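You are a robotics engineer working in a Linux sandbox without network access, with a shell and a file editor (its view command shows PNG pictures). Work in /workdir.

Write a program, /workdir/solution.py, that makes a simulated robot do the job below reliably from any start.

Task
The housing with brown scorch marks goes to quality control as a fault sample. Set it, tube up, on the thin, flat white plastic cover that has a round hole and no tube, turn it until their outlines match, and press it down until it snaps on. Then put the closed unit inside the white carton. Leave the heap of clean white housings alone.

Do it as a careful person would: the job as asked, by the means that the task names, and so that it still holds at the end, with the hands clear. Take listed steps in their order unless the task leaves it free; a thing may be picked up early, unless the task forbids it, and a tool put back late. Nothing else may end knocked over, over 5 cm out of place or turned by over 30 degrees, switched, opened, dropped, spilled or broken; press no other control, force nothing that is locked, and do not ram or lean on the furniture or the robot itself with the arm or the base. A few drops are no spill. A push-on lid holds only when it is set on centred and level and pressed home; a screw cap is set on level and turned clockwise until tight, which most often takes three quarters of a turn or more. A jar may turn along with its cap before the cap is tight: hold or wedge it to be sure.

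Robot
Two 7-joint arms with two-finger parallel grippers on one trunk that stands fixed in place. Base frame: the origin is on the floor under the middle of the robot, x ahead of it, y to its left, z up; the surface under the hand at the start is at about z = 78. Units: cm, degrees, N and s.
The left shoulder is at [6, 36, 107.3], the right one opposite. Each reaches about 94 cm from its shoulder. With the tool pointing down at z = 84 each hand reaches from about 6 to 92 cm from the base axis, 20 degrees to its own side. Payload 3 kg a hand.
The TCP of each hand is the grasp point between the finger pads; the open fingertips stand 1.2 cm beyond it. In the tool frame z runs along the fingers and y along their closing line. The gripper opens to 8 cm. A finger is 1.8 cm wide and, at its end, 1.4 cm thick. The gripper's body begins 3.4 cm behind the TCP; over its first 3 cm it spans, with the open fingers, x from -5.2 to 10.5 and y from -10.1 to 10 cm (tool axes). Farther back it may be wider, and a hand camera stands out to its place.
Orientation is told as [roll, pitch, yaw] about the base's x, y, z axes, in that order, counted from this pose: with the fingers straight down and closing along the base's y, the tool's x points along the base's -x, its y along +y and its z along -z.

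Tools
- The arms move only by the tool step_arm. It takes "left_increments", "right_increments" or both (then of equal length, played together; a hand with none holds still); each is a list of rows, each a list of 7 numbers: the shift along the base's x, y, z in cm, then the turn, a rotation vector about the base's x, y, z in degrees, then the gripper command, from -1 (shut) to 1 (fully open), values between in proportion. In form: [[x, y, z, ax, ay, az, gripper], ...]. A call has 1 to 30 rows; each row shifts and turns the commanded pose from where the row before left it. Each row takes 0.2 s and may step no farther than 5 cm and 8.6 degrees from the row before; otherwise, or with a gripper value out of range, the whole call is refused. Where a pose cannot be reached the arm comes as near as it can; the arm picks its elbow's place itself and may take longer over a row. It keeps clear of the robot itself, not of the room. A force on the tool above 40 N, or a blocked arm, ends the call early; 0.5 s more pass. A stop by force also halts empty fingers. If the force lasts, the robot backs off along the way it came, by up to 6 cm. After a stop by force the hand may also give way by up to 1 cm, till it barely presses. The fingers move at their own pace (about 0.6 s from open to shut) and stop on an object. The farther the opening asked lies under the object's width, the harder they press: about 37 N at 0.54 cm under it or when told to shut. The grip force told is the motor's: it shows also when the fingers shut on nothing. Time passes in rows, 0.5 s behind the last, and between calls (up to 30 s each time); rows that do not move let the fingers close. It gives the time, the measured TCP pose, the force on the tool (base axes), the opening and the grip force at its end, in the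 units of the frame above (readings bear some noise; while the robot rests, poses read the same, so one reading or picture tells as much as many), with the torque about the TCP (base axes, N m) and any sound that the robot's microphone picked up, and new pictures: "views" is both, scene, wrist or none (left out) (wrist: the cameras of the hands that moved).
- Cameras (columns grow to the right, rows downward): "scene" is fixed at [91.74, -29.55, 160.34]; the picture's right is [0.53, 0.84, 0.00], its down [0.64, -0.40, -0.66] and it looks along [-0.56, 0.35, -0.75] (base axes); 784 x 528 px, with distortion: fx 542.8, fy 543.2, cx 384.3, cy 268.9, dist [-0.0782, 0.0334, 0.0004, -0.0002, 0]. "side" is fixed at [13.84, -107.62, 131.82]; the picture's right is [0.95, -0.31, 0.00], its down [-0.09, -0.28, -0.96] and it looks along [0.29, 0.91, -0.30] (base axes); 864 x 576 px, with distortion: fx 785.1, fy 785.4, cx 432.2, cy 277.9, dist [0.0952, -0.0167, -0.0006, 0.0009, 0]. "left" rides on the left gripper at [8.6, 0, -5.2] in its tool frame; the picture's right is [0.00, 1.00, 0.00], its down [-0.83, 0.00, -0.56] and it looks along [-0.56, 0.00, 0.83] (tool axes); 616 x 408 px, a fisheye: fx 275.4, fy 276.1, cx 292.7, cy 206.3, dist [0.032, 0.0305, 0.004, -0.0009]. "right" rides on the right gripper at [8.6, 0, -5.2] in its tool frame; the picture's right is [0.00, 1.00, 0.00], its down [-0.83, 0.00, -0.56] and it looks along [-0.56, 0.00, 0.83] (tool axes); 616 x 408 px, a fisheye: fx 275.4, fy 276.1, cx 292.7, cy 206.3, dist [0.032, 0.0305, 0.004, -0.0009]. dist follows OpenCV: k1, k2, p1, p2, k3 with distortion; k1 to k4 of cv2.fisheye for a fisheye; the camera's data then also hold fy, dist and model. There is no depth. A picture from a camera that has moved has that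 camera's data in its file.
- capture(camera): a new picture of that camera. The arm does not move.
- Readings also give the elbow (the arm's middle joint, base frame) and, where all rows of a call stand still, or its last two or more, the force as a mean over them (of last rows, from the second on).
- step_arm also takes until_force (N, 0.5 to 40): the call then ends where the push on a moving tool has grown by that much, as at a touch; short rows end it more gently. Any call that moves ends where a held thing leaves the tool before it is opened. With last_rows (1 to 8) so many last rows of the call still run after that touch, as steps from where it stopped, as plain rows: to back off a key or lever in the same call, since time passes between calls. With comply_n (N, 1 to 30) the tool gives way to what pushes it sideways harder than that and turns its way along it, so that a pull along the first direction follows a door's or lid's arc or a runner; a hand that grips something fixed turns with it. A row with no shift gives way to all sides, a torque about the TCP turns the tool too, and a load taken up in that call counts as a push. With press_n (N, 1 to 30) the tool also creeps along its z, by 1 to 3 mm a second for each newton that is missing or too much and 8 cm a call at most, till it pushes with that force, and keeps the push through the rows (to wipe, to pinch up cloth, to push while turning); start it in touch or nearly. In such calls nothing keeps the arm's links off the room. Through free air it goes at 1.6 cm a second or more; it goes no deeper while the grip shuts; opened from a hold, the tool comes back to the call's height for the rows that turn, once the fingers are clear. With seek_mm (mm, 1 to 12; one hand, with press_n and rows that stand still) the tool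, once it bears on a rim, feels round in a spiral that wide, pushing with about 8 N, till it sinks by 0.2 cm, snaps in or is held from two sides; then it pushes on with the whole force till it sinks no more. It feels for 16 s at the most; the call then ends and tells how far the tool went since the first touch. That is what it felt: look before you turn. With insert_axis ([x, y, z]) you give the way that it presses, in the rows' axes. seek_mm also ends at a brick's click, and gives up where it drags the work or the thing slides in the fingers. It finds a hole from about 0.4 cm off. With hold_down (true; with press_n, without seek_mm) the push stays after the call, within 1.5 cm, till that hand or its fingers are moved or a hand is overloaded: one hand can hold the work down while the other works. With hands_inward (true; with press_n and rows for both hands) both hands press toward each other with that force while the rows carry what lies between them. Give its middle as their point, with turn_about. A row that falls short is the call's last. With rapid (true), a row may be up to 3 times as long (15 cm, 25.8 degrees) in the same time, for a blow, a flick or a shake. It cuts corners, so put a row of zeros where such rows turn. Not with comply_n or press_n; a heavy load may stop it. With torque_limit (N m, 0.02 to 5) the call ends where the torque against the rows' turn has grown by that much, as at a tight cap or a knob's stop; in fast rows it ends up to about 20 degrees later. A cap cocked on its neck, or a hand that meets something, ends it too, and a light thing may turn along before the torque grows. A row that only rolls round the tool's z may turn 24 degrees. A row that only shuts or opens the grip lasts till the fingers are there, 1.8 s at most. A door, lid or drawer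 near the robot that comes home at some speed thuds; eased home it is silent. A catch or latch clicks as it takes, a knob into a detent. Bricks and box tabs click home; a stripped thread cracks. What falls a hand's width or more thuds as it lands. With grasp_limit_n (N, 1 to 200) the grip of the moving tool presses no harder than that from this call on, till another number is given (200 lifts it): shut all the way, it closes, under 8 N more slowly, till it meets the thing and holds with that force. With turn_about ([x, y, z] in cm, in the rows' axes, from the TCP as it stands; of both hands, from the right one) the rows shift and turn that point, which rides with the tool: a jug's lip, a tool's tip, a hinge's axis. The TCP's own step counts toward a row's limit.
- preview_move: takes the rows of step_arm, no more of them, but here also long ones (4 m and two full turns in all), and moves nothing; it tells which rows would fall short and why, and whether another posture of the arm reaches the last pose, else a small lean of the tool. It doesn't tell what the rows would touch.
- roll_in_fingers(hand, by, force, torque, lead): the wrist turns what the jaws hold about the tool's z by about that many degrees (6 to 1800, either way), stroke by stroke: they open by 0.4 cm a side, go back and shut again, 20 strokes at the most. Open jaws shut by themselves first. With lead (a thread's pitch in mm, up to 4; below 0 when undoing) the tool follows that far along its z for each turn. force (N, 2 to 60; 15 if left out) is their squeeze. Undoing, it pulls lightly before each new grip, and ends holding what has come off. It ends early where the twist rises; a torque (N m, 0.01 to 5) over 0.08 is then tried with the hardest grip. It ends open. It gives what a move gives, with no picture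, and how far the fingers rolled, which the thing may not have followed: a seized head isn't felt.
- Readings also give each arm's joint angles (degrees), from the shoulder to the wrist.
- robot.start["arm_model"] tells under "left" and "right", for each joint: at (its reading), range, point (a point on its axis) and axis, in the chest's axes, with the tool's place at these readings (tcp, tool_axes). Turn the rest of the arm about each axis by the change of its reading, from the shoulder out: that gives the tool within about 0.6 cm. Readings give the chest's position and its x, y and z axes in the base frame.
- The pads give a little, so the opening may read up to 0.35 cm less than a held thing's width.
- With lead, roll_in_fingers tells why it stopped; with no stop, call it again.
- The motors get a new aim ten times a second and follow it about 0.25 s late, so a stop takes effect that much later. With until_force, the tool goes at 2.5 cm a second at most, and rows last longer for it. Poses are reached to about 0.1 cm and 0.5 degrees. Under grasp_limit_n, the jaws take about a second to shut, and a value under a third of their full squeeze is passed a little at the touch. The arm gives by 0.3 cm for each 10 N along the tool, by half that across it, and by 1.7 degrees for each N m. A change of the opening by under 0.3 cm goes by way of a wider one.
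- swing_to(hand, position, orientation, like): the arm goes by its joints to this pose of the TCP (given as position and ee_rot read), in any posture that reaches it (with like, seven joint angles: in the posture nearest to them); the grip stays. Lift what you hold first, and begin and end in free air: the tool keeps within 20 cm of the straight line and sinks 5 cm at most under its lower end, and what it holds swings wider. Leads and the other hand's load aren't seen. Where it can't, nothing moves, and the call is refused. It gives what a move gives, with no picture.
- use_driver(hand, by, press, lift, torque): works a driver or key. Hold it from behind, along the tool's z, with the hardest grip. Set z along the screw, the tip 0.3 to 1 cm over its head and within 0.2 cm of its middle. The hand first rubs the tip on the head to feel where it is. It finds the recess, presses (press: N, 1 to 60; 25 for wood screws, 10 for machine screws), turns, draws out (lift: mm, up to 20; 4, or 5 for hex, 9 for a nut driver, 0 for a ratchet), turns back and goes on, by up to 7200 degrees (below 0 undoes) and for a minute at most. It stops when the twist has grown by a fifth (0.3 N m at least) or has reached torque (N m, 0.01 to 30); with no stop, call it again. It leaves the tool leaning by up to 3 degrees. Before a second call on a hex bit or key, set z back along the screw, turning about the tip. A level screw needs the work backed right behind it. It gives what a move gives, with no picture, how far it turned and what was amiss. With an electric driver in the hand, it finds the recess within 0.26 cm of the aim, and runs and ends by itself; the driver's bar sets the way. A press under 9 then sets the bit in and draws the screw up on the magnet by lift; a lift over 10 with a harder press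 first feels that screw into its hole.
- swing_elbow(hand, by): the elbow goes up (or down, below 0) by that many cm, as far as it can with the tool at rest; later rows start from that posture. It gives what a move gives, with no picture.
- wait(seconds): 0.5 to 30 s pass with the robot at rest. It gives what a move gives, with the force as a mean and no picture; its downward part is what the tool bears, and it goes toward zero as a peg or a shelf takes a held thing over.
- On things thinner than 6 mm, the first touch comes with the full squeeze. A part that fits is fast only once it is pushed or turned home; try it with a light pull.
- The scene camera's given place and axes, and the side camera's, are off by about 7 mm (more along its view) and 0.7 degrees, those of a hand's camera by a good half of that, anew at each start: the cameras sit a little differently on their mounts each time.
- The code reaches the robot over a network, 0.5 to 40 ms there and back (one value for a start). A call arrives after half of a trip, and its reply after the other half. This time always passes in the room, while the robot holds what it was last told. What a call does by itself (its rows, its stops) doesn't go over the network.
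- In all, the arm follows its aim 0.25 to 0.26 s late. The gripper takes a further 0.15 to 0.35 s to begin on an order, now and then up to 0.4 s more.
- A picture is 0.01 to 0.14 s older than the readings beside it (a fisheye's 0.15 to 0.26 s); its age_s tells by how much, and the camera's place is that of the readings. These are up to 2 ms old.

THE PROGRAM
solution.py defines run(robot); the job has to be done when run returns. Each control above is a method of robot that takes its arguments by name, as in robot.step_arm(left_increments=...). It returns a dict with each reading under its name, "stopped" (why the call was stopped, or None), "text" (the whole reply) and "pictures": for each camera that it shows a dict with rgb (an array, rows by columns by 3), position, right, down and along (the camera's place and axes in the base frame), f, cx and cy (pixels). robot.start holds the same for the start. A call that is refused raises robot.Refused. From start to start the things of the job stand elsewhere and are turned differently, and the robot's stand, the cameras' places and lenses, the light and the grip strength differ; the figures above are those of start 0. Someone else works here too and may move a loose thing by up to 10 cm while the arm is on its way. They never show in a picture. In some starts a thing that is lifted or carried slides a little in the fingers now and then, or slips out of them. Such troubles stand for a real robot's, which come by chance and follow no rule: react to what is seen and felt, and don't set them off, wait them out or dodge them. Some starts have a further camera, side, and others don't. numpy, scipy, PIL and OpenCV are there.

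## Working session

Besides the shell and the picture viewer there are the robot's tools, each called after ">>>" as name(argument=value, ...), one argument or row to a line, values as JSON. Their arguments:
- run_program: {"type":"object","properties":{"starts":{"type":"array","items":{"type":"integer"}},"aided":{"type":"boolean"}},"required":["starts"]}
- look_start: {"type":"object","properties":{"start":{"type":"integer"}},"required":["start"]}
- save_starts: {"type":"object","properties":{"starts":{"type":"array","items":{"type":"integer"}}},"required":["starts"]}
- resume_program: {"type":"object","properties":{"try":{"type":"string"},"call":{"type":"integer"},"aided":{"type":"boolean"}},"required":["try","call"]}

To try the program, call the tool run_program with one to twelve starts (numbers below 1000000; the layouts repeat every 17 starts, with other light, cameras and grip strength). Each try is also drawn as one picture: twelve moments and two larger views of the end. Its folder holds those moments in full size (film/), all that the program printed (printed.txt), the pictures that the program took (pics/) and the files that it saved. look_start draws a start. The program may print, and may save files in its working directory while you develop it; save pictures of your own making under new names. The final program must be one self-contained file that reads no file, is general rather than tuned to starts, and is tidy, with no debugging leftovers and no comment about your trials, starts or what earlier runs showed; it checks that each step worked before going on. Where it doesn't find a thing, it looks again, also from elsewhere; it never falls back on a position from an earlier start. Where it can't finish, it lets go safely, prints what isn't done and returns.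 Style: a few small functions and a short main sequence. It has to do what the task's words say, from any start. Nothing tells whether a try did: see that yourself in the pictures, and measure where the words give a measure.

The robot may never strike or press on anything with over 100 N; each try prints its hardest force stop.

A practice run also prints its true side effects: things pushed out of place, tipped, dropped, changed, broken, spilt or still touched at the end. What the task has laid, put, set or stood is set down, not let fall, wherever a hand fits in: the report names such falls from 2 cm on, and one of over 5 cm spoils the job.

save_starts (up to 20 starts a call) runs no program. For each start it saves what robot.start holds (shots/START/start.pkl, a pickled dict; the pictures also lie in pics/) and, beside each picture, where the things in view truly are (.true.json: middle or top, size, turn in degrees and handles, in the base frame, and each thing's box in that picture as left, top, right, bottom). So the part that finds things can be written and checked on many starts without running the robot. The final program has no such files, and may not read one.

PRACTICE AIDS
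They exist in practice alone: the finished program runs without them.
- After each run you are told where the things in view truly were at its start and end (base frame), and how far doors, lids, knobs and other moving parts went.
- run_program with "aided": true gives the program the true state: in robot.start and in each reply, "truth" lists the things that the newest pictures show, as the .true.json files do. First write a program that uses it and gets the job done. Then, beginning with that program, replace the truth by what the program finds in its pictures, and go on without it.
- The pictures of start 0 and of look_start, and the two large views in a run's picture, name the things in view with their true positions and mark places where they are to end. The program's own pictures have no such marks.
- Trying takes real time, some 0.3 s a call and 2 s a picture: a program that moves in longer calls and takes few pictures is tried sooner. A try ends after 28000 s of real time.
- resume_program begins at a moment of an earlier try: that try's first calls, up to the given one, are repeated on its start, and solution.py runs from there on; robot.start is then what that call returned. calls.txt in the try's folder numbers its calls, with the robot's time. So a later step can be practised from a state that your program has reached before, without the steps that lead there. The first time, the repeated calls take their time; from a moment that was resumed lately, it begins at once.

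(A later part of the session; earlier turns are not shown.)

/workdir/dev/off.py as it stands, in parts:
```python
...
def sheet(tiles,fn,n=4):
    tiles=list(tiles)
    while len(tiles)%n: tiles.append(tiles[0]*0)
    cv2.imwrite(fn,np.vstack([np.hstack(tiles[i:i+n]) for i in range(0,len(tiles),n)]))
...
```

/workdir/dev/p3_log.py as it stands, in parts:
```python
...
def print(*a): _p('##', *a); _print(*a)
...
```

>>> run_program(
  starts=[38,39,40,41,42,43,44,51,52,53],
)

```text
start 38: the program ran to its end; ended at 115 s after 67 calls; force stops 0; side effects: none; picture: runs/027_start38/film.png
truly, at the start (base frame, cm): plastic cover middle [78.8, -26.5, 78.9], turned -122.0 degrees; white carton middle [51.9, 18.1, 82.6], turned 167.0 degrees; carton top flap middle [49.4, 6.5, 89.7], turned to -6.0 degrees (shut 90.0, open -6.0); carton side flap middle [67.6, 25.6, 82.1], turned to 14.0 degrees (shut 90.0, open 14.0); carton end flap middle [66.1, 15.6, 79.1], turned to 11.0 degrees (shut 90.0, open 12.0); steel pin middle [74.7, 11.9, 78.9], turned 166.0 degrees; steel pin middle [74.9, 10.4, 78.8], turned 151.0 degrees; steel pin middle [76.2, 12.2, 78.8], turned -13.0 degrees; pin dish middle [75.0, 10.0, 78.7], turned -90.0 degrees; steel pin middle [73.8, 7.9, 78.6], turned 2.0 degrees; steel pin middle [75.3, 8.9, 78.9], turned -6.0 degrees; steel pin middle [76.1, 10.3, 78.6], turned 161.0 degrees; steel pin middle [74.3, 7.3, 78.6], turned 179.0 degrees; steel pin middle [74.8, 7.8, 78.6], turned 10.0 degrees; steel pin middle [76.4, 9.4, 78.6], turned -12.0 degrees; steel pin middle [76.6, 8.2, 78.6], turned 130.0 degrees
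truly, at the end (base frame, cm): plastic cover middle [55.2, 18.6, 79.1], turned -67.0 degrees; white carton middle [51.9, 18.1, 82.6], turned 167.0 degrees; carton top flap middle [49.4, 6.5, 89.7], turned to -6.0 degrees (shut 90.0, open -6.0); scorched housing middle [55.2, 19.7, 81.6], turned -67.0 degrees; carton side flap middle [67.6, 25.6, 82.1], turned to 14.0 degrees (shut 90.0, open 14.0); carton end flap middle [66.1, 15.6, 79.1], turned to 10.9 degrees (shut 90.0, open 12.0); steel pin middle [73.4, 12.6, 78.6], turned 57.0 degrees; steel pin middle [73.3, 10.6, 78.6], turned -131.0 degrees; steel pin middle [73.7, 11.1, 78.6], turned -159.0 degrees; steel pin middle [74.6, 12.6, 78.6], turned 13.0 degrees; steel pin middle [74.7, 11.9, 78.9], turned 166.0 degrees; steel pin middle [73.6, 9.7, 78.6], turned 87.0 degrees; steel pin middle [74.9, 10.4, 78.8], turned 151.0 degrees; steel pin middle [75.0, 10.6, 78.6], turned -146.0 degrees; steel pin middle [75.4, 11.5, 78.6], turned -163.0 degrees; steel pin middle [73.4, 7.8, 78.6], turned 7.0 degrees
truly, parts that move: carton top flap turns from 90 (shut) to -6 (open) degrees: -6 at the start, -6 to -6 on the way, -6 at the end; carton side flap turns from 90 (shut) to 14 (open) degrees: 14 at the start, 14 to 14 on the way, 14 at the end; carton end flap turns from 90 (shut) to 12 (open) degrees: 11 at the start, 10.9 to 11 on the way, 10.9 at the end
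Done: the closed unit lies in the carton.

start 39: the program ran to its end; ended at 115 s after 69 calls; force stops 0; side effects: none; picture: runs/027_start39/film.png
truly, at the start (base frame, cm): plastic cover middle [54.2, -23.2, 78.9], turned -22.0 degrees; white carton middle [52.1, 21.7, 82.6], turned 1.0 degrees; carton top flap middle [51.6, 33.6, 89.7], turned to -6.0 degrees (shut 90.0, open -6.0); carton side flap middle [38.7, 10.6, 82.1], turned to 14.0 degrees (shut 90.0, open 14.0); carton end flap middle [37.7, 20.6, 79.1], turned to 11.0 degrees (shut 90.0, open 12.0); scorched housing middle [68.0, -5.3, 79.7], turned -90.0 degrees; steel pin middle [73.4, 12.6, 78.6], turned 57.0 degrees; steel pin middle [73.7, 11.1, 78.6], turned -159.0 degrees; steel pin middle [74.7, 11.9, 78.9], turned 166.0 degrees; steel pin middle [74.6, 12.6, 78.6], turned 13.0 degrees; steel pin middle [73.3, 10.6, 78.6], turned -131.0 degrees; steel pin middle [73.6, 9.7, 78.6], turned 87.0 degrees; steel pin middle [74.9, 10.4, 78.8], turned 151.0 degrees; steel pin middle [75.4, 11.5, 78.6], turned -163.0 degrees; steel pin middle [76.2, 12.2, 78.8], turned -13.0 degrees; steel pin middle [75.0, 10.6, 78.6], turned -146.0 degrees
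truly, at the end (base frame, cm): plastic cover middle [50.5, 21.1, 79.1], turned -26.0 degrees; white carton middle [52.1, 21.7, 82.6], turned 1.0 degrees; carton top flap middle [51.6, 33.6, 89.7], turned to -6.0 degrees (shut 90.0, open -6.0); scorched housing middle [49.8, 21.9, 81.6], turned -26.0 degrees; carton end flap middle [37.7, 20.6, 79.1], turned to 10.9 degrees (shut 90.0, open 12.0); carton side flap middle [38.7, 10.6, 82.1], turned to 14.0 degrees (shut 90.0, open 14.0); steel pin middle [73.4, 12.6, 78.6], turned 57.0 degrees; steel pin middle [73.3, 10.6, 78.6], turned -131.0 degrees; steel pin middle [73.7, 11.1, 78.6], turned -159.0 degrees; steel pin middle [74.6, 12.6, 78.6], turned 13.0 degrees; steel pin middle [74.7, 11.9, 78.9], turned 166.0 degrees; steel pin middle [73.6, 9.7, 78.6], turned 87.0 degrees; steel pin middle [74.9, 10.4, 78.8], turned 151.0 degrees; steel pin middle [75.0, 10.6, 78.6], turned -146.0 degrees; steel pin middle [75.4, 11.5, 78.6], turned -163.0 degrees; steel pin middle [73.4, 7.8, 78.6], turned 7.0 degrees
truly, parts that move: carton top flap turns from 90 (shut) to -6 (open) degrees: -6 at the start, -6 to -6 on the way, -6 at the end; carton side flap turns from 90 (shut) to 14 (open) degrees: 14 at the start, 14 to 14 on the way, 14 at the end; carton end flap turns from 90 (shut) to 12 (open) degrees: 11 at the start, 10.9 to 11 on the way, 10.9 at the end
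Done: the closed unit lies in the carton.

start 40: the program ran to its end; ended at 191 s after 116 calls; force stops 0; side effects: none; picture: runs/027_start40/film.png
truly, at the start (base frame, cm): plastic cover middle [62.8, -22.4, 78.9], turned 177.0 degrees; white carton middle [48.7, 44.1, 82.6], turned -53.0 degrees; carton top flap middle [58.1, 51.5, 89.7], turned to -6.0 degrees (shut 90.0, open -6.0); carton side flap middle [31.9, 48.3, 82.1], turned to 14.0 degrees (shut 90.0, open 14.0); carton end flap middle [39.4, 55.1, 79.1], turned to 11.0 degrees (shut 90.0, open 12.0); press ram middle [97.9, -2.0, 101.8], slid to -0.0 (shut -0.1, open 4.7); steel pin middle [68.6, 14.7, 78.6], turned 87.0 degrees; steel pin middle [69.9, 15.4, 78.8], turned 151.0 degrees; scorched housing middle [63.0, -0.3, 79.7], turned -90.0 degrees; pin dish middle [70.0, 15.0, 78.7], turned -90.0 degrees; bench scale tare button middle [70.4, 50.5, 79.9], slid to -0.0 (shut 0.0, open 0.2)
truly, at the end (base frame, cm): plastic cover middle [49.0, 46.3, 79.1], turned -76.0 degrees; white carton middle [48.7, 44.1, 82.6], turned -53.0 degrees; carton top flap middle [58.1, 51.5, 89.7], turned to -6.0 degrees (shut 90.0, open -6.0); scorched housing middle [49.1, 47.3, 81.6], turned -76.0 degrees; carton end flap middle [39.4, 55.1, 79.1], turned to 10.9 degrees (shut 90.0, open 12.0); carton side flap middle [31.9, 48.3, 82.1], turned to 14.0 degrees (shut 90.0, open 14.0); bench scale tare button middle [70.4, 50.5, 79.9], slid to -0.0 (shut 0.0, open 0.2); bench scale middle [79.0, 56.0, 78.9], turned -90.0 degrees; sponge middle [75.0, 72.5, 79.6]; steel pin middle [68.4, 17.6, 78.6], turned 57.0 degrees; steel pin middle [69.6, 17.6, 78.6], turned 13.0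 degrees; steel pin middle [69.7, 16.9, 78.9], turned 166.0 degrees; steel pin middle [68.7, 16.1, 78.6], turned -159.0 degrees; steel pin middle [68.3, 15.6, 78.6], turned -131.0 degrees; steel pin middle [71.2, 17.3, 78.8], turned -13.0 degrees; steel pin middle [71.3, 17.3, 78.6], turned -118.0 degrees
truly, parts that move: carton top flap turns from 90 (shut) to -6 (open) degrees: -6 at the start, -6 to -6 on the way, -6 at the end; carton side flap turns from 90 (shut) to 14 (open) degrees: 14 at the start, 14 to 14 on the way, 14 at the end; carton end flap turns from 90 (shut) to 12 (open) degrees: 11 at the start, 10.9 to 11 on the way, 10.9 at the end; press ram slides from -1 (shut) to 47 (open) mm: -0 at the start, -0 to -0 on the way, -0 at the end; bench scale tare button slides from 0 (shut) to 2 (open) mm: -0 at the start, -0 to -0 on the way, -0 at the end
Done: the closed unit lies in the carton.

start 41: the program ran to its end; ended at 117 s after 75 calls; force stops 0; side effects: none; picture: runs/027_start41/film.png
truly, at the start (base frame, cm): plastic cover middle [70.0, -18.3, 78.9], turned -107.0 degrees; white carton middle [48.3, 24.2, 82.6], turned 15.0 degrees; carton top flap middle [44.9, 35.6, 89.7], turned to -6.0 degrees (shut 90.0, open -6.0); carton side flap middle [38.0, 10.1, 82.1], turned to 14.0 degrees (shut 90.0, open 14.0); carton end flap middle [34.6, 19.6, 79.1], turned to 11.0 degrees (shut 90.0, open 12.0); steel pin middle [68.4, 17.6, 78.6], turned 57.0 degrees; steel pin middle [68.3, 15.6, 78.6], turned -131.0 degrees; steel pin middle [68.7, 16.1, 78.6], turned -159.0 degrees; steel pin middle [69.7, 16.9, 78.9], turned 166.0 degrees; steel pin middle [68.6, 14.7, 78.6], turned 87.0 degrees; steel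 pin middle [69.6, 17.6, 78.6], turned 13.0 degrees; steel pin middle [68.4, 12.8, 78.6], turned 7.0 degrees; steel pin middle [69.9, 15.4, 78.8], turned 151.0 degrees; steel pin middle [68.8, 12.9, 78.6], turned 2.0 degrees; steel pin middle [70.0, 15.6, 78.6], turned -146.0 degrees; steel pin middle [70.4, 16.5, 78.6], turned -163.0 degrees
truly, at the end (base frame, cm): plastic cover middle [47.1, 21.1, 79.1], turned -32.0 degrees; white carton middle [48.3, 24.2, 82.6], turned 15.0 degrees; carton top flap middle [44.9, 35.6, 89.7], turned to -6.0 degrees (shut 90.0, open -6.0); scorched housing middle [46.5, 22.0, 81.6], turned -32.0 degrees; carton side flap middle [38.0, 10.1, 82.1], turned to 14.0 degrees (shut 90.0, open 14.0); carton end flap middle [34.6, 19.6, 79.1], turned to 10.9 degrees (shut 90.0, open 12.0); steel pin middle [68.4, 17.6, 78.6], turned 57.0 degrees; steel pin middle [68.3, 15.6, 78.6], turned -131.0 degrees; steel pin middle [68.7, 16.1, 78.6], turned -159.0 degrees; steel pin middle [68.6, 14.7, 78.6], turned 87.0 degrees; steel pin middle [69.6, 17.6, 78.6], turned 13.0 degrees; steel pin middle [69.7, 16.9, 78.9], turned 166.0 degrees; steel pin middle [68.4, 12.8, 78.6], turned 7.0 degrees; steel pin middle [69.9, 15.4, 78.8], turned 151.0 degrees; steel pin middle [68.8, 12.9, 78.6], turned 2.0 degrees; steel pin middle [70.0, 15.6, 78.6], turned -146.0 degrees
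truly, parts that move: carton top flap turns from 90 (shut) to -6 (open) degrees: -6 at the start, -6 to -6 on the way, -6 at the end; carton side flap turns from 90 (shut) to 14 (open) degrees: 14 at the start, 14 to 14 on the way, 14 at the end; carton end flap turns from 90 (shut) to 12 (open) degrees: 11 at the start, 10.9 to 11 on the way, 10.9 at the end
Done: the closed unit lies in the carton.

start 42: the program ran to its end; ended at 116 s after 73 calls; force stops 0; side effects: none; picture: runs/027_start42/film.png
truly, at the start (base frame, cm): plastic cover middle [60.4, -39.9, 78.9], turned 173.0 degrees; white carton middle [54.8, 29.4, 82.6], turned 36.0 degrees; carton top flap middle [47.6, 38.9, 89.7], turned to -6.0 degrees (shut 90.0, open -6.0); carton side flap middle [50.1, 12.6, 82.1], turned to 14.0 degrees (shut 90.0, open 14.0); scorched housing middle [68.0, -5.3, 79.7], turned -90.0 degrees; carton end flap middle [43.6, 20.3, 79.1], turned to 11.0 degrees (shut 90.0, open 12.0); pin dish middle [75.0, 10.0, 78.7], turned -90.0 degrees
truly, at the end (base frame, cm): plastic cover middle [52.2, 28.7, 79.1], turned 126.0 degrees; white carton middle [54.8, 29.4, 82.6], turned 36.0 degrees; carton top flap middle [47.6, 38.9, 89.7], turned to -6.0 degrees (shut 90.0, open -6.0); scorched housing middle [52.5, 27.7, 81.6], turned 126.0 degrees; carton side flap middle [50.1, 12.6, 82.1], turned to 14.0 degrees (shut 90.0, open 14.0); carton end flap middle [43.6, 20.3, 79.1], turned to 10.9 degrees (shut 90.0, open 12.0); pin dish middle [75.0, 10.0, 78.7], turned -90.0 degrees; bench scale tare button middle [75.4, 45.5, 79.9], slid to -0.0 (shut 0.0, open 0.2); plastic housing middle [89.9, 23.2, 80.2], turned -56.0 degrees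; plastic housing middle [86.8, 14.9, 79.7], turned -81.0 degrees; plastic housing middle [92.3, 29.5, 79.7], turned -150.0 degrees; bench scale middle [84.0, 51.0, 78.9], turned -90.0 degrees
truly, parts that move: carton top flap turns from 90 (shut) to -6 (open) degrees: -6 at the start, -6 to -6 on the way, -6 at the end; carton side flap turns from 90 (shut) to 14 (open) degrees: 14 at the start, 14 to 14 on the way, 14 at the end; carton end flap turns from 90 (shut) to 12 (open) degrees: 11 at the start, 10.9 to 11 on the way, 10.9 at the end; press ram slides from -1 (shut) to 47 (open) mm: -0 at the start, -0 to -0 on the way, -0 at the end; bench scale tare button slides from 0 (shut) to 2 (open) mm: -0 at the start, -0 to -0 on the way, -0 at the end
Done: the closed unit lies in the carton.

start 43: the program ran to its end; ended at 118 s after 71 calls; force stops 0; side effects: none; picture: runs/027_start43/film.png
truly, at the start (base frame, cm): plastic cover middle [71.2, -22.6, 78.9], turned 160.0 degrees; white carton middle [37.7, 26.1, 82.6], turned -56.0 degrees; carton top flap middle [47.5, 32.9, 89.7], turned to -6.0 degrees (shut 90.0, open -6.0); plastic housing middle [74.9, 18.2, 80.2], turned -56.0 degrees; press ram middle [87.9, -12.0, 101.8], slid to -0.0 (shut -0.1, open 4.7); steel pin middle [59.9, 5.4, 78.8], turned 151.0 degrees; plastic housing middle [77.3, 24.5, 79.7], turned -150.0 degrees; steel pin middle [58.6, 4.7, 78.6], turned 87.0 degrees; pin dish middle [60.0, 5.0, 78.7], turned -90.0 degrees; plastic housing middle [71.8, 9.9, 79.7], turned -81.0 degrees; steel pin middle [60.3, 3.9, 78.9], turned -6.0 degrees; bench scale tare button middle [60.4, 40.5, 79.9], slid to -0.0 (shut 0.0, open 0.2); plastic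 housing middle [77.5, 9.2, 81.8], turned 3.0 degrees; plastic housing middle [80.5, 15.0, 79.9], turned 123.0 degrees; scorched housing middle [53.0, -10.3, 79.7], turned -90.0 degrees; plastic housing middle [75.5, 1.5, 79.7], turned 30.0 degrees
truly, at the end (base frame, cm): plastic cover middle [36.0, 25.7, 79.1], turned -25.0 degrees; white carton middle [37.7, 26.1, 82.6], turned -56.0 degrees; carton top flap middle [47.5, 32.9, 89.7], turned to -6.0 degrees (shut 90.0, open -6.0); scorched housing middle [35.3, 26.4, 81.6], turned -26.0 degrees; carton side flap middle [21.1, 31.5, 82.1], turned to 14.0 degrees (shut 90.0, open 14.0); carton end flap middle [29.1, 37.7, 79.1], turned to 10.9 degrees (shut 90.0, open 12.0); bench scale tare button middle [60.4, 40.5, 79.9], slid to -0.0 (shut 0.0, open 0.2); steel pin middle [58.4, 7.6, 78.6], turned 57.0 degrees; steel pin middle [59.6, 7.6, 78.6], turned 13.0 degrees; steel pin middle [58.7, 6.1, 78.6], turned -159.0 degrees; steel pin middle [59.7, 6.9, 78.9], turned 166.0 degrees; steel pin middle [58.3, 5.6, 78.6], turned -131.0 degrees; steel pin middle [58.6, 4.7, 78.6], turned 87.0 degrees; steel pin middle [60.4, 6.5, 78.6], turned -163.0 degrees; steel pin middle [61.2, 7.2, 78.8], turned -13.0 degrees; steel pin middle [61.3, 7.3, 78.6], turned -118.0 degrees
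truly, parts that move: carton top flap turns from 90 (shut) to -6 (open) degrees: -6 at the start, -6 to -6 on the way, -6 at the end; press ram slides from -1 (shut) to 47 (open) mm: -0 at the start, -0 to -0 on the way, -0 at the end; bench scale tare button slides from 0 (shut) to 2 (open) mm: -0 at the start, -0 to -0 on the way, -0 at the end; press lever turns from 0 (shut) to 128 (open) degrees: -0 at the start, -0 to -0 on the way, -0 at the end; carton end flap turns from 90 (shut) to 12 (open) degrees: 11 at the start, 10.9 to 11 on the way, 10.9 at the end; carton side flap turns from 90 (shut) to 14 (open) degrees: 14 at the start, 14 to 14 on the way, 14 at the end
Done: the closed unit lies in the carton.

start 44: the program ran to its end; ended at 119 s after 71 calls; force stops 0; side effects: none; picture: runs/027_start44/film.png
truly, at the start (base frame, cm): plastic cover middle [55.7, -34.8, 78.9], turned 21.0 degrees; white carton middle [49.3, 23.4, 82.6], turned -48.0 degrees; carton top flap middle [58.0, 31.5, 89.7], turned to -6.0 degrees (shut 90.0, open -6.0); pin dish middle [70.0, 15.0, 78.7], turned -90.0 degrees; carton end flap middle [39.1, 33.5, 79.1], turned to 11.0 degrees (shut 90.0, open 12.0); carton side flap middle [32.1, 26.2, 82.1], turned to 14.0 degrees (shut 90.0, open 14.0); scorched housing middle [63.0, -0.3, 79.7], turned -90.0 degrees; plastic housing middle [81.8, 19.9, 79.7], turned -81.0 degrees; black pawl middle [83.6, -36.7, 78.6], turned -159.0 degrees; plastic housing middle [84.9, 28.2, 80.2], turned -56.0 degrees; black pawl middle [82.8, -39.3, 78.2], turned -14.0 degrees; black pawl middle [85.0, -37.0, 78.6], turned 66.0 degrees; black pawl middle [84.0, -40.5, 78.8], turned -120.0 degrees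; plastic housing middle [87.5, 19.2, 81.8], turned 3.0 degrees; plastic housing middle [85.5, 11.5, 79.7], turned 30.0 degrees; black pawl middle [86.6, -37.2, 78.5], turned 25.0 degrees
truly, at the end (base frame, cm): plastic cover middle [50.1, 23.3, 79.1], turned -12.0 degrees; white carton middle [49.3, 23.4, 82.6], turned -48.0 degrees; carton top flap middle [58.0, 31.5, 89.7], turned to -6.0 degrees (shut 90.0, open -6.0); scorched housing middle [49.2, 23.8, 81.6], turned -12.0 degrees; carton side flap middle [32.1, 26.2, 82.1], turned to 14.0 degrees (shut 90.0, open 14.0); carton end flap middle [39.1, 33.5, 79.1], turned to 10.9 degrees (shut 90.0, open 12.0); steel pin middle [68.4, 17.6, 78.6], turned 57.0 degrees; steel pin middle [68.3, 15.6, 78.6], turned -131.0 degrees; steel pin middle [68.7, 16.1, 78.6], turned -159.0 degrees; steel pin middle [69.6, 17.6, 78.6], turned 13.0 degrees; steel pin middle [69.7, 16.9, 78.9], turned 166.0 degrees; steel pin middle [68.6, 14.7, 78.6], turned 87.0 degrees; steel pin middle [69.9, 15.4, 78.8], turned 151.0 degrees; steel pin middle [68.4, 12.8, 78.6], turned 7.0 degrees; steel pin middle [70.4, 16.5, 78.6], turned -163.0 degrees; steel pin middle [68.8, 12.9, 78.6], turned 2.0 degrees
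truly, parts that move: carton top flap turns from 90 (shut) to -6 (open) degrees: -6 at the start, -6 to -6 on the way, -6 at the end; carton end flap turns from 90 (shut) to 12 (open) degrees: 11 at the start, 10.9 to 11 on the way, 10.9 at the end; carton side flap turns from 90 (shut) to 14 (open) degrees: 14 at the start, 14 to 14 on the way, 14 at the end; press ram slides from -1 (shut) to 47 (open) mm: -0 at the start, -0 to -0 on the way, -0 at the end; bench scale tare button slides from 0 (shut) to 2 (open) mm: -0 at the start, -0 to -0 on the way, -0 at the end
Done: the closed unit lies in the carton.

start 51: the program ran to its end; ended at 123 s after 75 calls; force stops 0; side effects: none; picture: runs/027_start51/film.png
truly, at the start (base frame, cm): plastic cover middle [53.3, -19.9, 78.9], turned 12.0 degrees; white carton middle [50.3, 16.2, 82.6], turned -9.0 degrees; carton top flap middle [51.9, 28.0, 89.7], turned to -6.0 degrees (shut 90.0, open -6.0); steel pin middle [73.4, 12.6, 78.6], turned 57.0 degrees; steel pin middle [73.3, 10.6, 78.6], turned -131.0 degrees; steel pin middle [73.7, 11.1, 78.6], turned -159.0 degrees; steel pin middle [74.7, 11.9, 78.9], turned 166.0 degrees; steel pin middle [73.6, 9.7, 78.6], turned 87.0 degrees; carton side flap middle [35.2, 7.6, 82.1], turned to 14.0 degrees (shut 90.0, open 14.0); steel pin middle [74.9, 10.4, 78.8], turned 151.0 degrees; steel pin middle [73.4, 7.8, 78.6], turned 7.0 degrees; steel pin middle [75.0, 10.6, 78.6], turned -146.0 degrees; steel pin middle [73.8, 8.0, 78.6], turned 2.0 degrees; steel pin middle [75.4, 11.6, 78.6], turned -163.0 degrees; steel pin middle [76.2, 12.3, 78.8], turned -13.0 degrees; steel pin middle [75.3, 8.9, 78.9], turned -6.0 degrees
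truly, at the end (base frame, cm): plastic cover middle [49.2, 18.5, 79.1], turned 4.0 degrees; white carton middle [50.3, 16.2, 82.6], turned -9.0 degrees; carton top flap middle [51.9, 28.0, 89.7], turned to -6.0 degrees (shut 90.0, open -6.0); scorched housing middle [48.2, 18.8, 81.6], turned 4.0 degrees; carton end flap middle [35.9, 17.6, 79.1], turned to 10.9 degrees (shut 90.0, open 12.0); carton side flap middle [35.2, 7.6, 82.1], turned to 14.0 degrees (shut 90.0, open 14.0); steel pin middle [73.4, 12.6, 78.6], turned 57.0 degrees; steel pin middle [73.3, 10.6, 78.6], turned -131.0 degrees; steel pin middle [73.7, 11.1, 78.6], turned -159.0 degrees; steel pin middle [73.6, 9.7, 78.6], turned 87.0 degrees; steel pin middle [74.6, 12.6, 78.6], turned 13.0 degrees; steel pin middle [74.7, 11.9, 78.9], turned 166.0 degrees; steel pin middle [73.4, 7.8, 78.6], turned 7.0 degrees; steel pin middle [73.8, 8.0, 78.6], turned 2.0 degrees; steel pin middle [74.9, 10.4, 78.8], turned 151.0 degrees; steel pin middle [75.0, 10.6, 78.6], turned -146.0 degrees
truly, parts that move: carton top flap turns from 90 (shut) to -6 (open) degrees: -6 at the start, -6 to -6 on the way, -6 at the end; carton side flap turns from 90 (shut) to 14 (open) degrees: 14 at the start, 14 to 14 on the way, 14 at the end; carton end flap turns from 90 (shut) to 12 (open) degrees: 11 at the start, 10.9 to 11 on the way, 10.9 at the end
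Done: the closed unit lies in the carton.

start 52: the program ran to its end; ended at 328 s after 186 calls; force stops 0; side effects: none; picture: runs/027_start52/film.png
truly, at the start (base frame, cm): plastic cover middle [67.6, -22.6, 78.9], turned 130.0 degrees; white carton middle [52.3, 45.9, 82.6], turned -67.0 degrees; carton top flap middle [63.2, 50.7, 89.7], turned to -6.0 degrees (shut 90.0, open -6.0); scorched housing middle [68.0, -0.3, 79.7], turned -90.0 degrees
truly, at the end (base frame, cm): plastic cover middle [54.2, 48.2, 79.1], turned -49.0 degrees; white carton middle [52.3, 45.9, 82.6], turned -67.0 degrees; carton top flap middle [63.2, 50.7, 89.7], turned to -6.0 degrees (shut 90.0, open -6.0); scorched housing middle [53.8, 49.2, 81.6], turned -49.0 degrees; carton end flap middle [46.1, 58.9, 79.1], turned to 10.9 degrees (shut 90.0, open 12.0); carton side flap middle [37.1, 54.3, 82.1], turned to 14.0 degrees (shut 90.0, open 14.0); bench scale tare button middle [75.4, 50.5, 79.9], slid to -0.0 (shut 0.0, open 0.2); bench scale middle [84.0, 56.0, 78.9], turned -90.0 degrees; sponge middle [80.0, 72.5, 79.6]; steel pin middle [74.7, 16.9, 78.9], turned 166.0 degrees
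truly, parts that move: carton top flap turns from 90 (shut) to -6 (open) degrees: -6 at the start, -6 to -6 on the way, -6 at the end; carton side flap turns from 90 (shut) to 14 (open) degrees: 14 at the start, 14 to 14 on the way, 14 at the end; carton end flap turns from 90 (shut) to 12 (open) degrees: 11 at the start, 10.9 to 11 on the way, 10.9 at the end; press ram slides from -1 (shut) to 47 (open) mm: -0 at the start, -0 to -0 on the way, -0 at the end; bench scale tare button slides from 0 (shut) to 2 (open) mm: -0 at the start, -0 to -0 on the way, -0 at the end
Setback: the tube is not between the fingers.
Setback: the tube is not between the fingers.
Done: the closed unit lies in the carton.

start 53: the program ran to its end; ended at 182 s after 116 calls; force stops 0; side effects: none; picture: runs/027_start53/film.png
truly, at the start (base frame, cm): plastic cover middle [70.2, -38.9, 78.9], turned -100.0 degrees; white carton middle [53.0, 33.0, 82.6], turned 9.0 degrees; carton top flap middle [51.0, 44.7, 89.7], turned to -6.0 degrees (shut 90.0, open -6.0); steel pin middle [73.4, 17.6, 78.6], turned 57.0 degrees; steel pin middle [74.7, 16.9, 78.9], turned 166.0 degrees; steel pin middle [74.6, 17.6, 78.6], turned 13.0 degrees; steel pin middle [73.7, 16.1, 78.6], turned -159.0 degrees; steel pin middle [73.3, 15.6, 78.6], turned -131.0 degrees; steel pin middle [76.2, 17.2, 78.8], turned -13.0 degrees; steel pin middle [74.9, 15.4, 78.8], turned 151.0 degrees; steel pin middle [75.4, 16.5, 78.6], turned -163.0 degrees; steel pin middle [76.3, 17.3, 78.6], turned -118.0 degrees; steel pin middle [73.6, 14.7, 78.6], turned 87.0 degrees; steel pin middle [75.0, 15.6, 78.6], turned -146.0 degrees; steel pin middle [74.9, 14.8, 78.6], turned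 32.0 degrees; steel pin middle [75.3, 13.9, 78.9], turned -6.0 degrees
truly, at the end (base frame, cm): plastic cover middle [50.7, 29.7, 79.1], turned -93.0 degrees; white carton middle [53.0, 33.0, 82.6], turned 9.0 degrees; carton top flap middle [51.0, 44.7, 89.7], turned to -6.0 degrees (shut 90.0, open -6.0); scorched housing middle [51.1, 30.7, 81.6], turned -92.0 degrees; carton side flap middle [41.2, 20.3, 82.1], turned to 14.0 degrees (shut 90.0, open 14.0); carton end flap middle [38.9, 30.1, 79.1], turned to 10.9 degrees (shut 90.0, open 12.0); steel pin middle [73.4, 17.6, 78.6], turned 57.0 degrees; steel pin middle [73.7, 16.1, 78.6], turned -159.0 degrees; steel pin middle [74.6, 17.6, 78.6], turned 13.0 degrees; steel pin middle [73.3, 15.6, 78.6], turned -131.0 degrees; steel pin middle [74.7, 16.9, 78.9], turned 166.0 degrees; steel pin middle [73.6, 14.7, 78.6], turned 87.0 degrees; steel pin middle [75.4, 16.5, 78.6], turned -163.0 degrees; steel pin middle [74.9, 15.4, 78.8], turned 151.0 degrees; steel pin middle [75.0, 15.6, 78.6], turned -146.0 degrees; steel pin middle [76.2, 17.2, 78.8], turned -13.0 degrees
truly, parts that move: carton top flap turns from 90 (shut) to -6 (open) degrees: -6 at the start, -6 to -6 on the way, -6 at the end; carton end flap turns from 90 (shut) to 12 (open) degrees: 11 at the start, 10.9 to 11 on the way, 10.9 at the end; carton side flap turns from 90 (shut) to 14 (open) degrees: 14 at the start, 14 to 14 on the way, 14 at the end
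Done: the closed unit lies in the carton.
```

View /workdir/runs/027_start52/film.png

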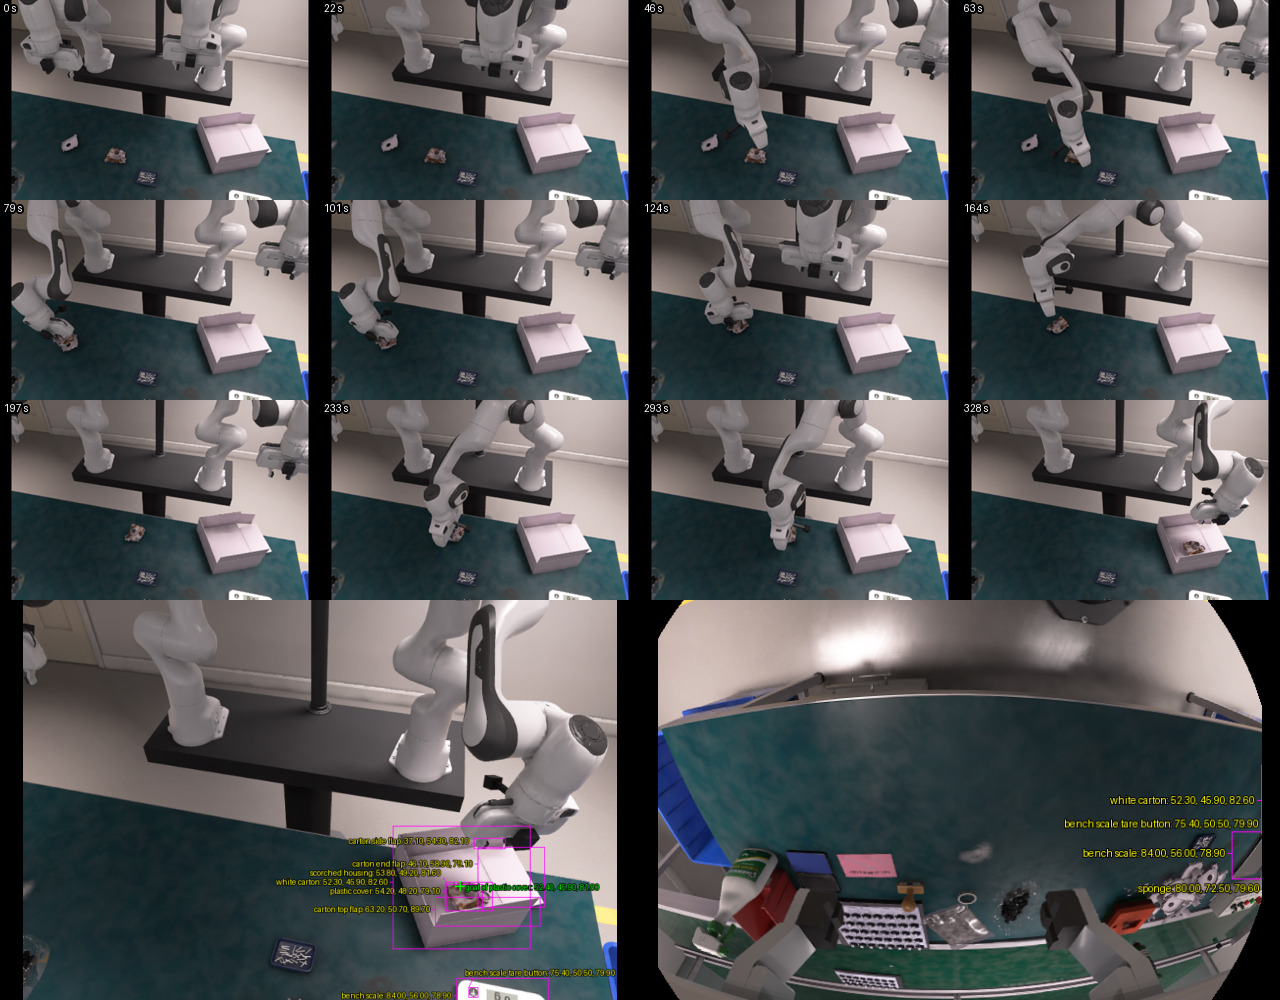

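```bash
cd /workdir/runs && ls 027_start52 027_start52/film; ls 027_start52/pics | tail -4; cut -c1-230 027_start52/calls.txt | head -12; for d in 027_*; do echo $d snaps $(grep -ci snap $d/calls.txt) thud $(grep -ci thud $d/calls.txt); done
```

```text
027_start52:
calls.txt
film
film.png
pics
printed.txt
solution.py

027_start52/film:
00_0s.png
01_22s.png
02_46s.png
03_63s.png
04_79s.png
05_101s.png
06_124s.png
07_164s.png
08_197s.png
09_233s.png
10_293s.png
11_328s.png
211_left.json
211_left.png
219_left.json
219_left.png
1 2.6 s step_arm
2 4.0 s step_arm
3 5.1 s step_arm
4 6.1 s wait
5 6.1 s capture
6 16.4 s step_arm
7 19.6 s step_arm
8 20.8 s step_arm
9 21.8 s wait
10 21.8 s capture
11 27.0 s step_arm
12 31.5 s step_arm
027_start38 snaps 0 thud 0
027_start39 snaps 0 thud 0
027_start40 snaps 0 thud 0
027_start41 snaps 0 thud 0
027_start42 snaps 0 thud 0
027_start43 snaps 0 thud 0
027_start44 snaps 0 thud 0
027_start51 snaps 0 thud 0
027_start52 snaps 0 thud 0
027_start53 snaps 0 thud 0
```

```bash
cd /workdir && cat > /tmp/sheet.py <<'EOF'
import sys,glob,cv2,numpy as np
tiles=[]
for d in sorted(glob.glob(f'runs/{sys.argv[1]}_start*'),key=lambda d:int(d.split('start')[1])):
    f=sorted(glob.glob(d+'/pics/*.png'))[-1]
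    im=cv2.imread(f)[60:400,130:470]
    cv2.putText(im,d.split('_')[1],(4,20),0,0.7,(0,255,255),2)
    tiles.append(im)
while len(tiles)%4: tiles.append(np.zeros_like(tiles[0]))
cv2.imwrite('/tmp/sheet.png',np.vstack([np.hstack(tiles[i:i+4]) for i in range(0,len(tiles),4)]))
EOF
python /tmp/sheet.py 027; python - <<'EOF'
import numpy as np
R={38:((55.2,18.6,79.1,-67),(55.2,19.7,81.6,-67),(51.9,18.1,167)),
39:((50.5,21.1,79.1,-26),(49.8,21.9,81.6,-26),(52.1,21.7,1)),
40:((49.0,46.3,79.1,-76),(49.1,47.3,81.6,-76),(48.7,44.1,-53)),
41:((47.1,21.1,79.1,-32),(46.5,22.0,81.6,-32),(48.3,24.2,15)),
42:((52.2,28.7,79.1,126),(52.5,27.7,81.6,126),(54.8,29.4,36)),
43:((36.0,25.7,79.1,-25),(35.3,26.4,81.6,-26),(37.7,26.1,-56)),
44:((50.1,23.3,79.1,-12),(49.2,23.8,81.6,-12),(49.3,23.4,-48)),
51:((49.2,18.5,79.1,4),(48.2,18.8,81.6,4),(50.3,16.2,-9)),
52:((54.2,48.2,79.1,-49),(53.8,49.2,81.6,-49),(52.3,45.9,-67)),
53:((50.7,29.7,79.1,-93),(51.1,30.7,81.6,-92),(53.0,33.0,9))}
def rot(v,a):
    a=np.radians(-a);return np.array([v[0]*np.cos(a)-v[1]*np.sin(a),v[0]*np.sin(a)+v[1]*np.cos(a)])
for k,(c,h,b) in R.items():
    print(k,'housing in cover frame',rot(np.subtract(h[:2],c[:2]),c[3]).round(2),round(h[2]-c[2],1),h[3]-c[3],'| cover in carton',rot(np.subtract(c[:2],b[:2]),b[2]).round(1))
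EOF
```

```text
38 housing in cover frame [-1.01  0.43] 2.5 0 | cover in carton [-3.1 -1.2]
39 housing in cover frame [-0.98  0.41] 2.5 0 | cover in carton [-1.6 -0.6]
40 housing in cover frame [-0.95  0.34] 2.5 0 | cover in carton [-1.6  1.6]
41 housing in cover frame [-0.99  0.45] 2.5 0 | cover in carton [-2.  -2.7]
42 housing in cover frame [-0.99  0.35] 2.5 0 | cover in carton [-2.5  1. ]
43 housing in cover frame [-0.93  0.34] 2.5 -1 | cover in carton [-0.6 -1.6]
44 housing in cover frame [-0.98  0.3 ] 2.5 0 | cover in carton [0.6 0.5]
51 housing in cover frame [-0.98  0.37] 2.5 0 | cover in carton [-1.4  2.1]
52 housing in cover frame [-1.02  0.35] 2.5 0 | cover in carton [-1.4  2.6]
53 housing in cover frame [-1.02  0.35] 2.5 1 | cover in carton [-2.8 -2.9]
```

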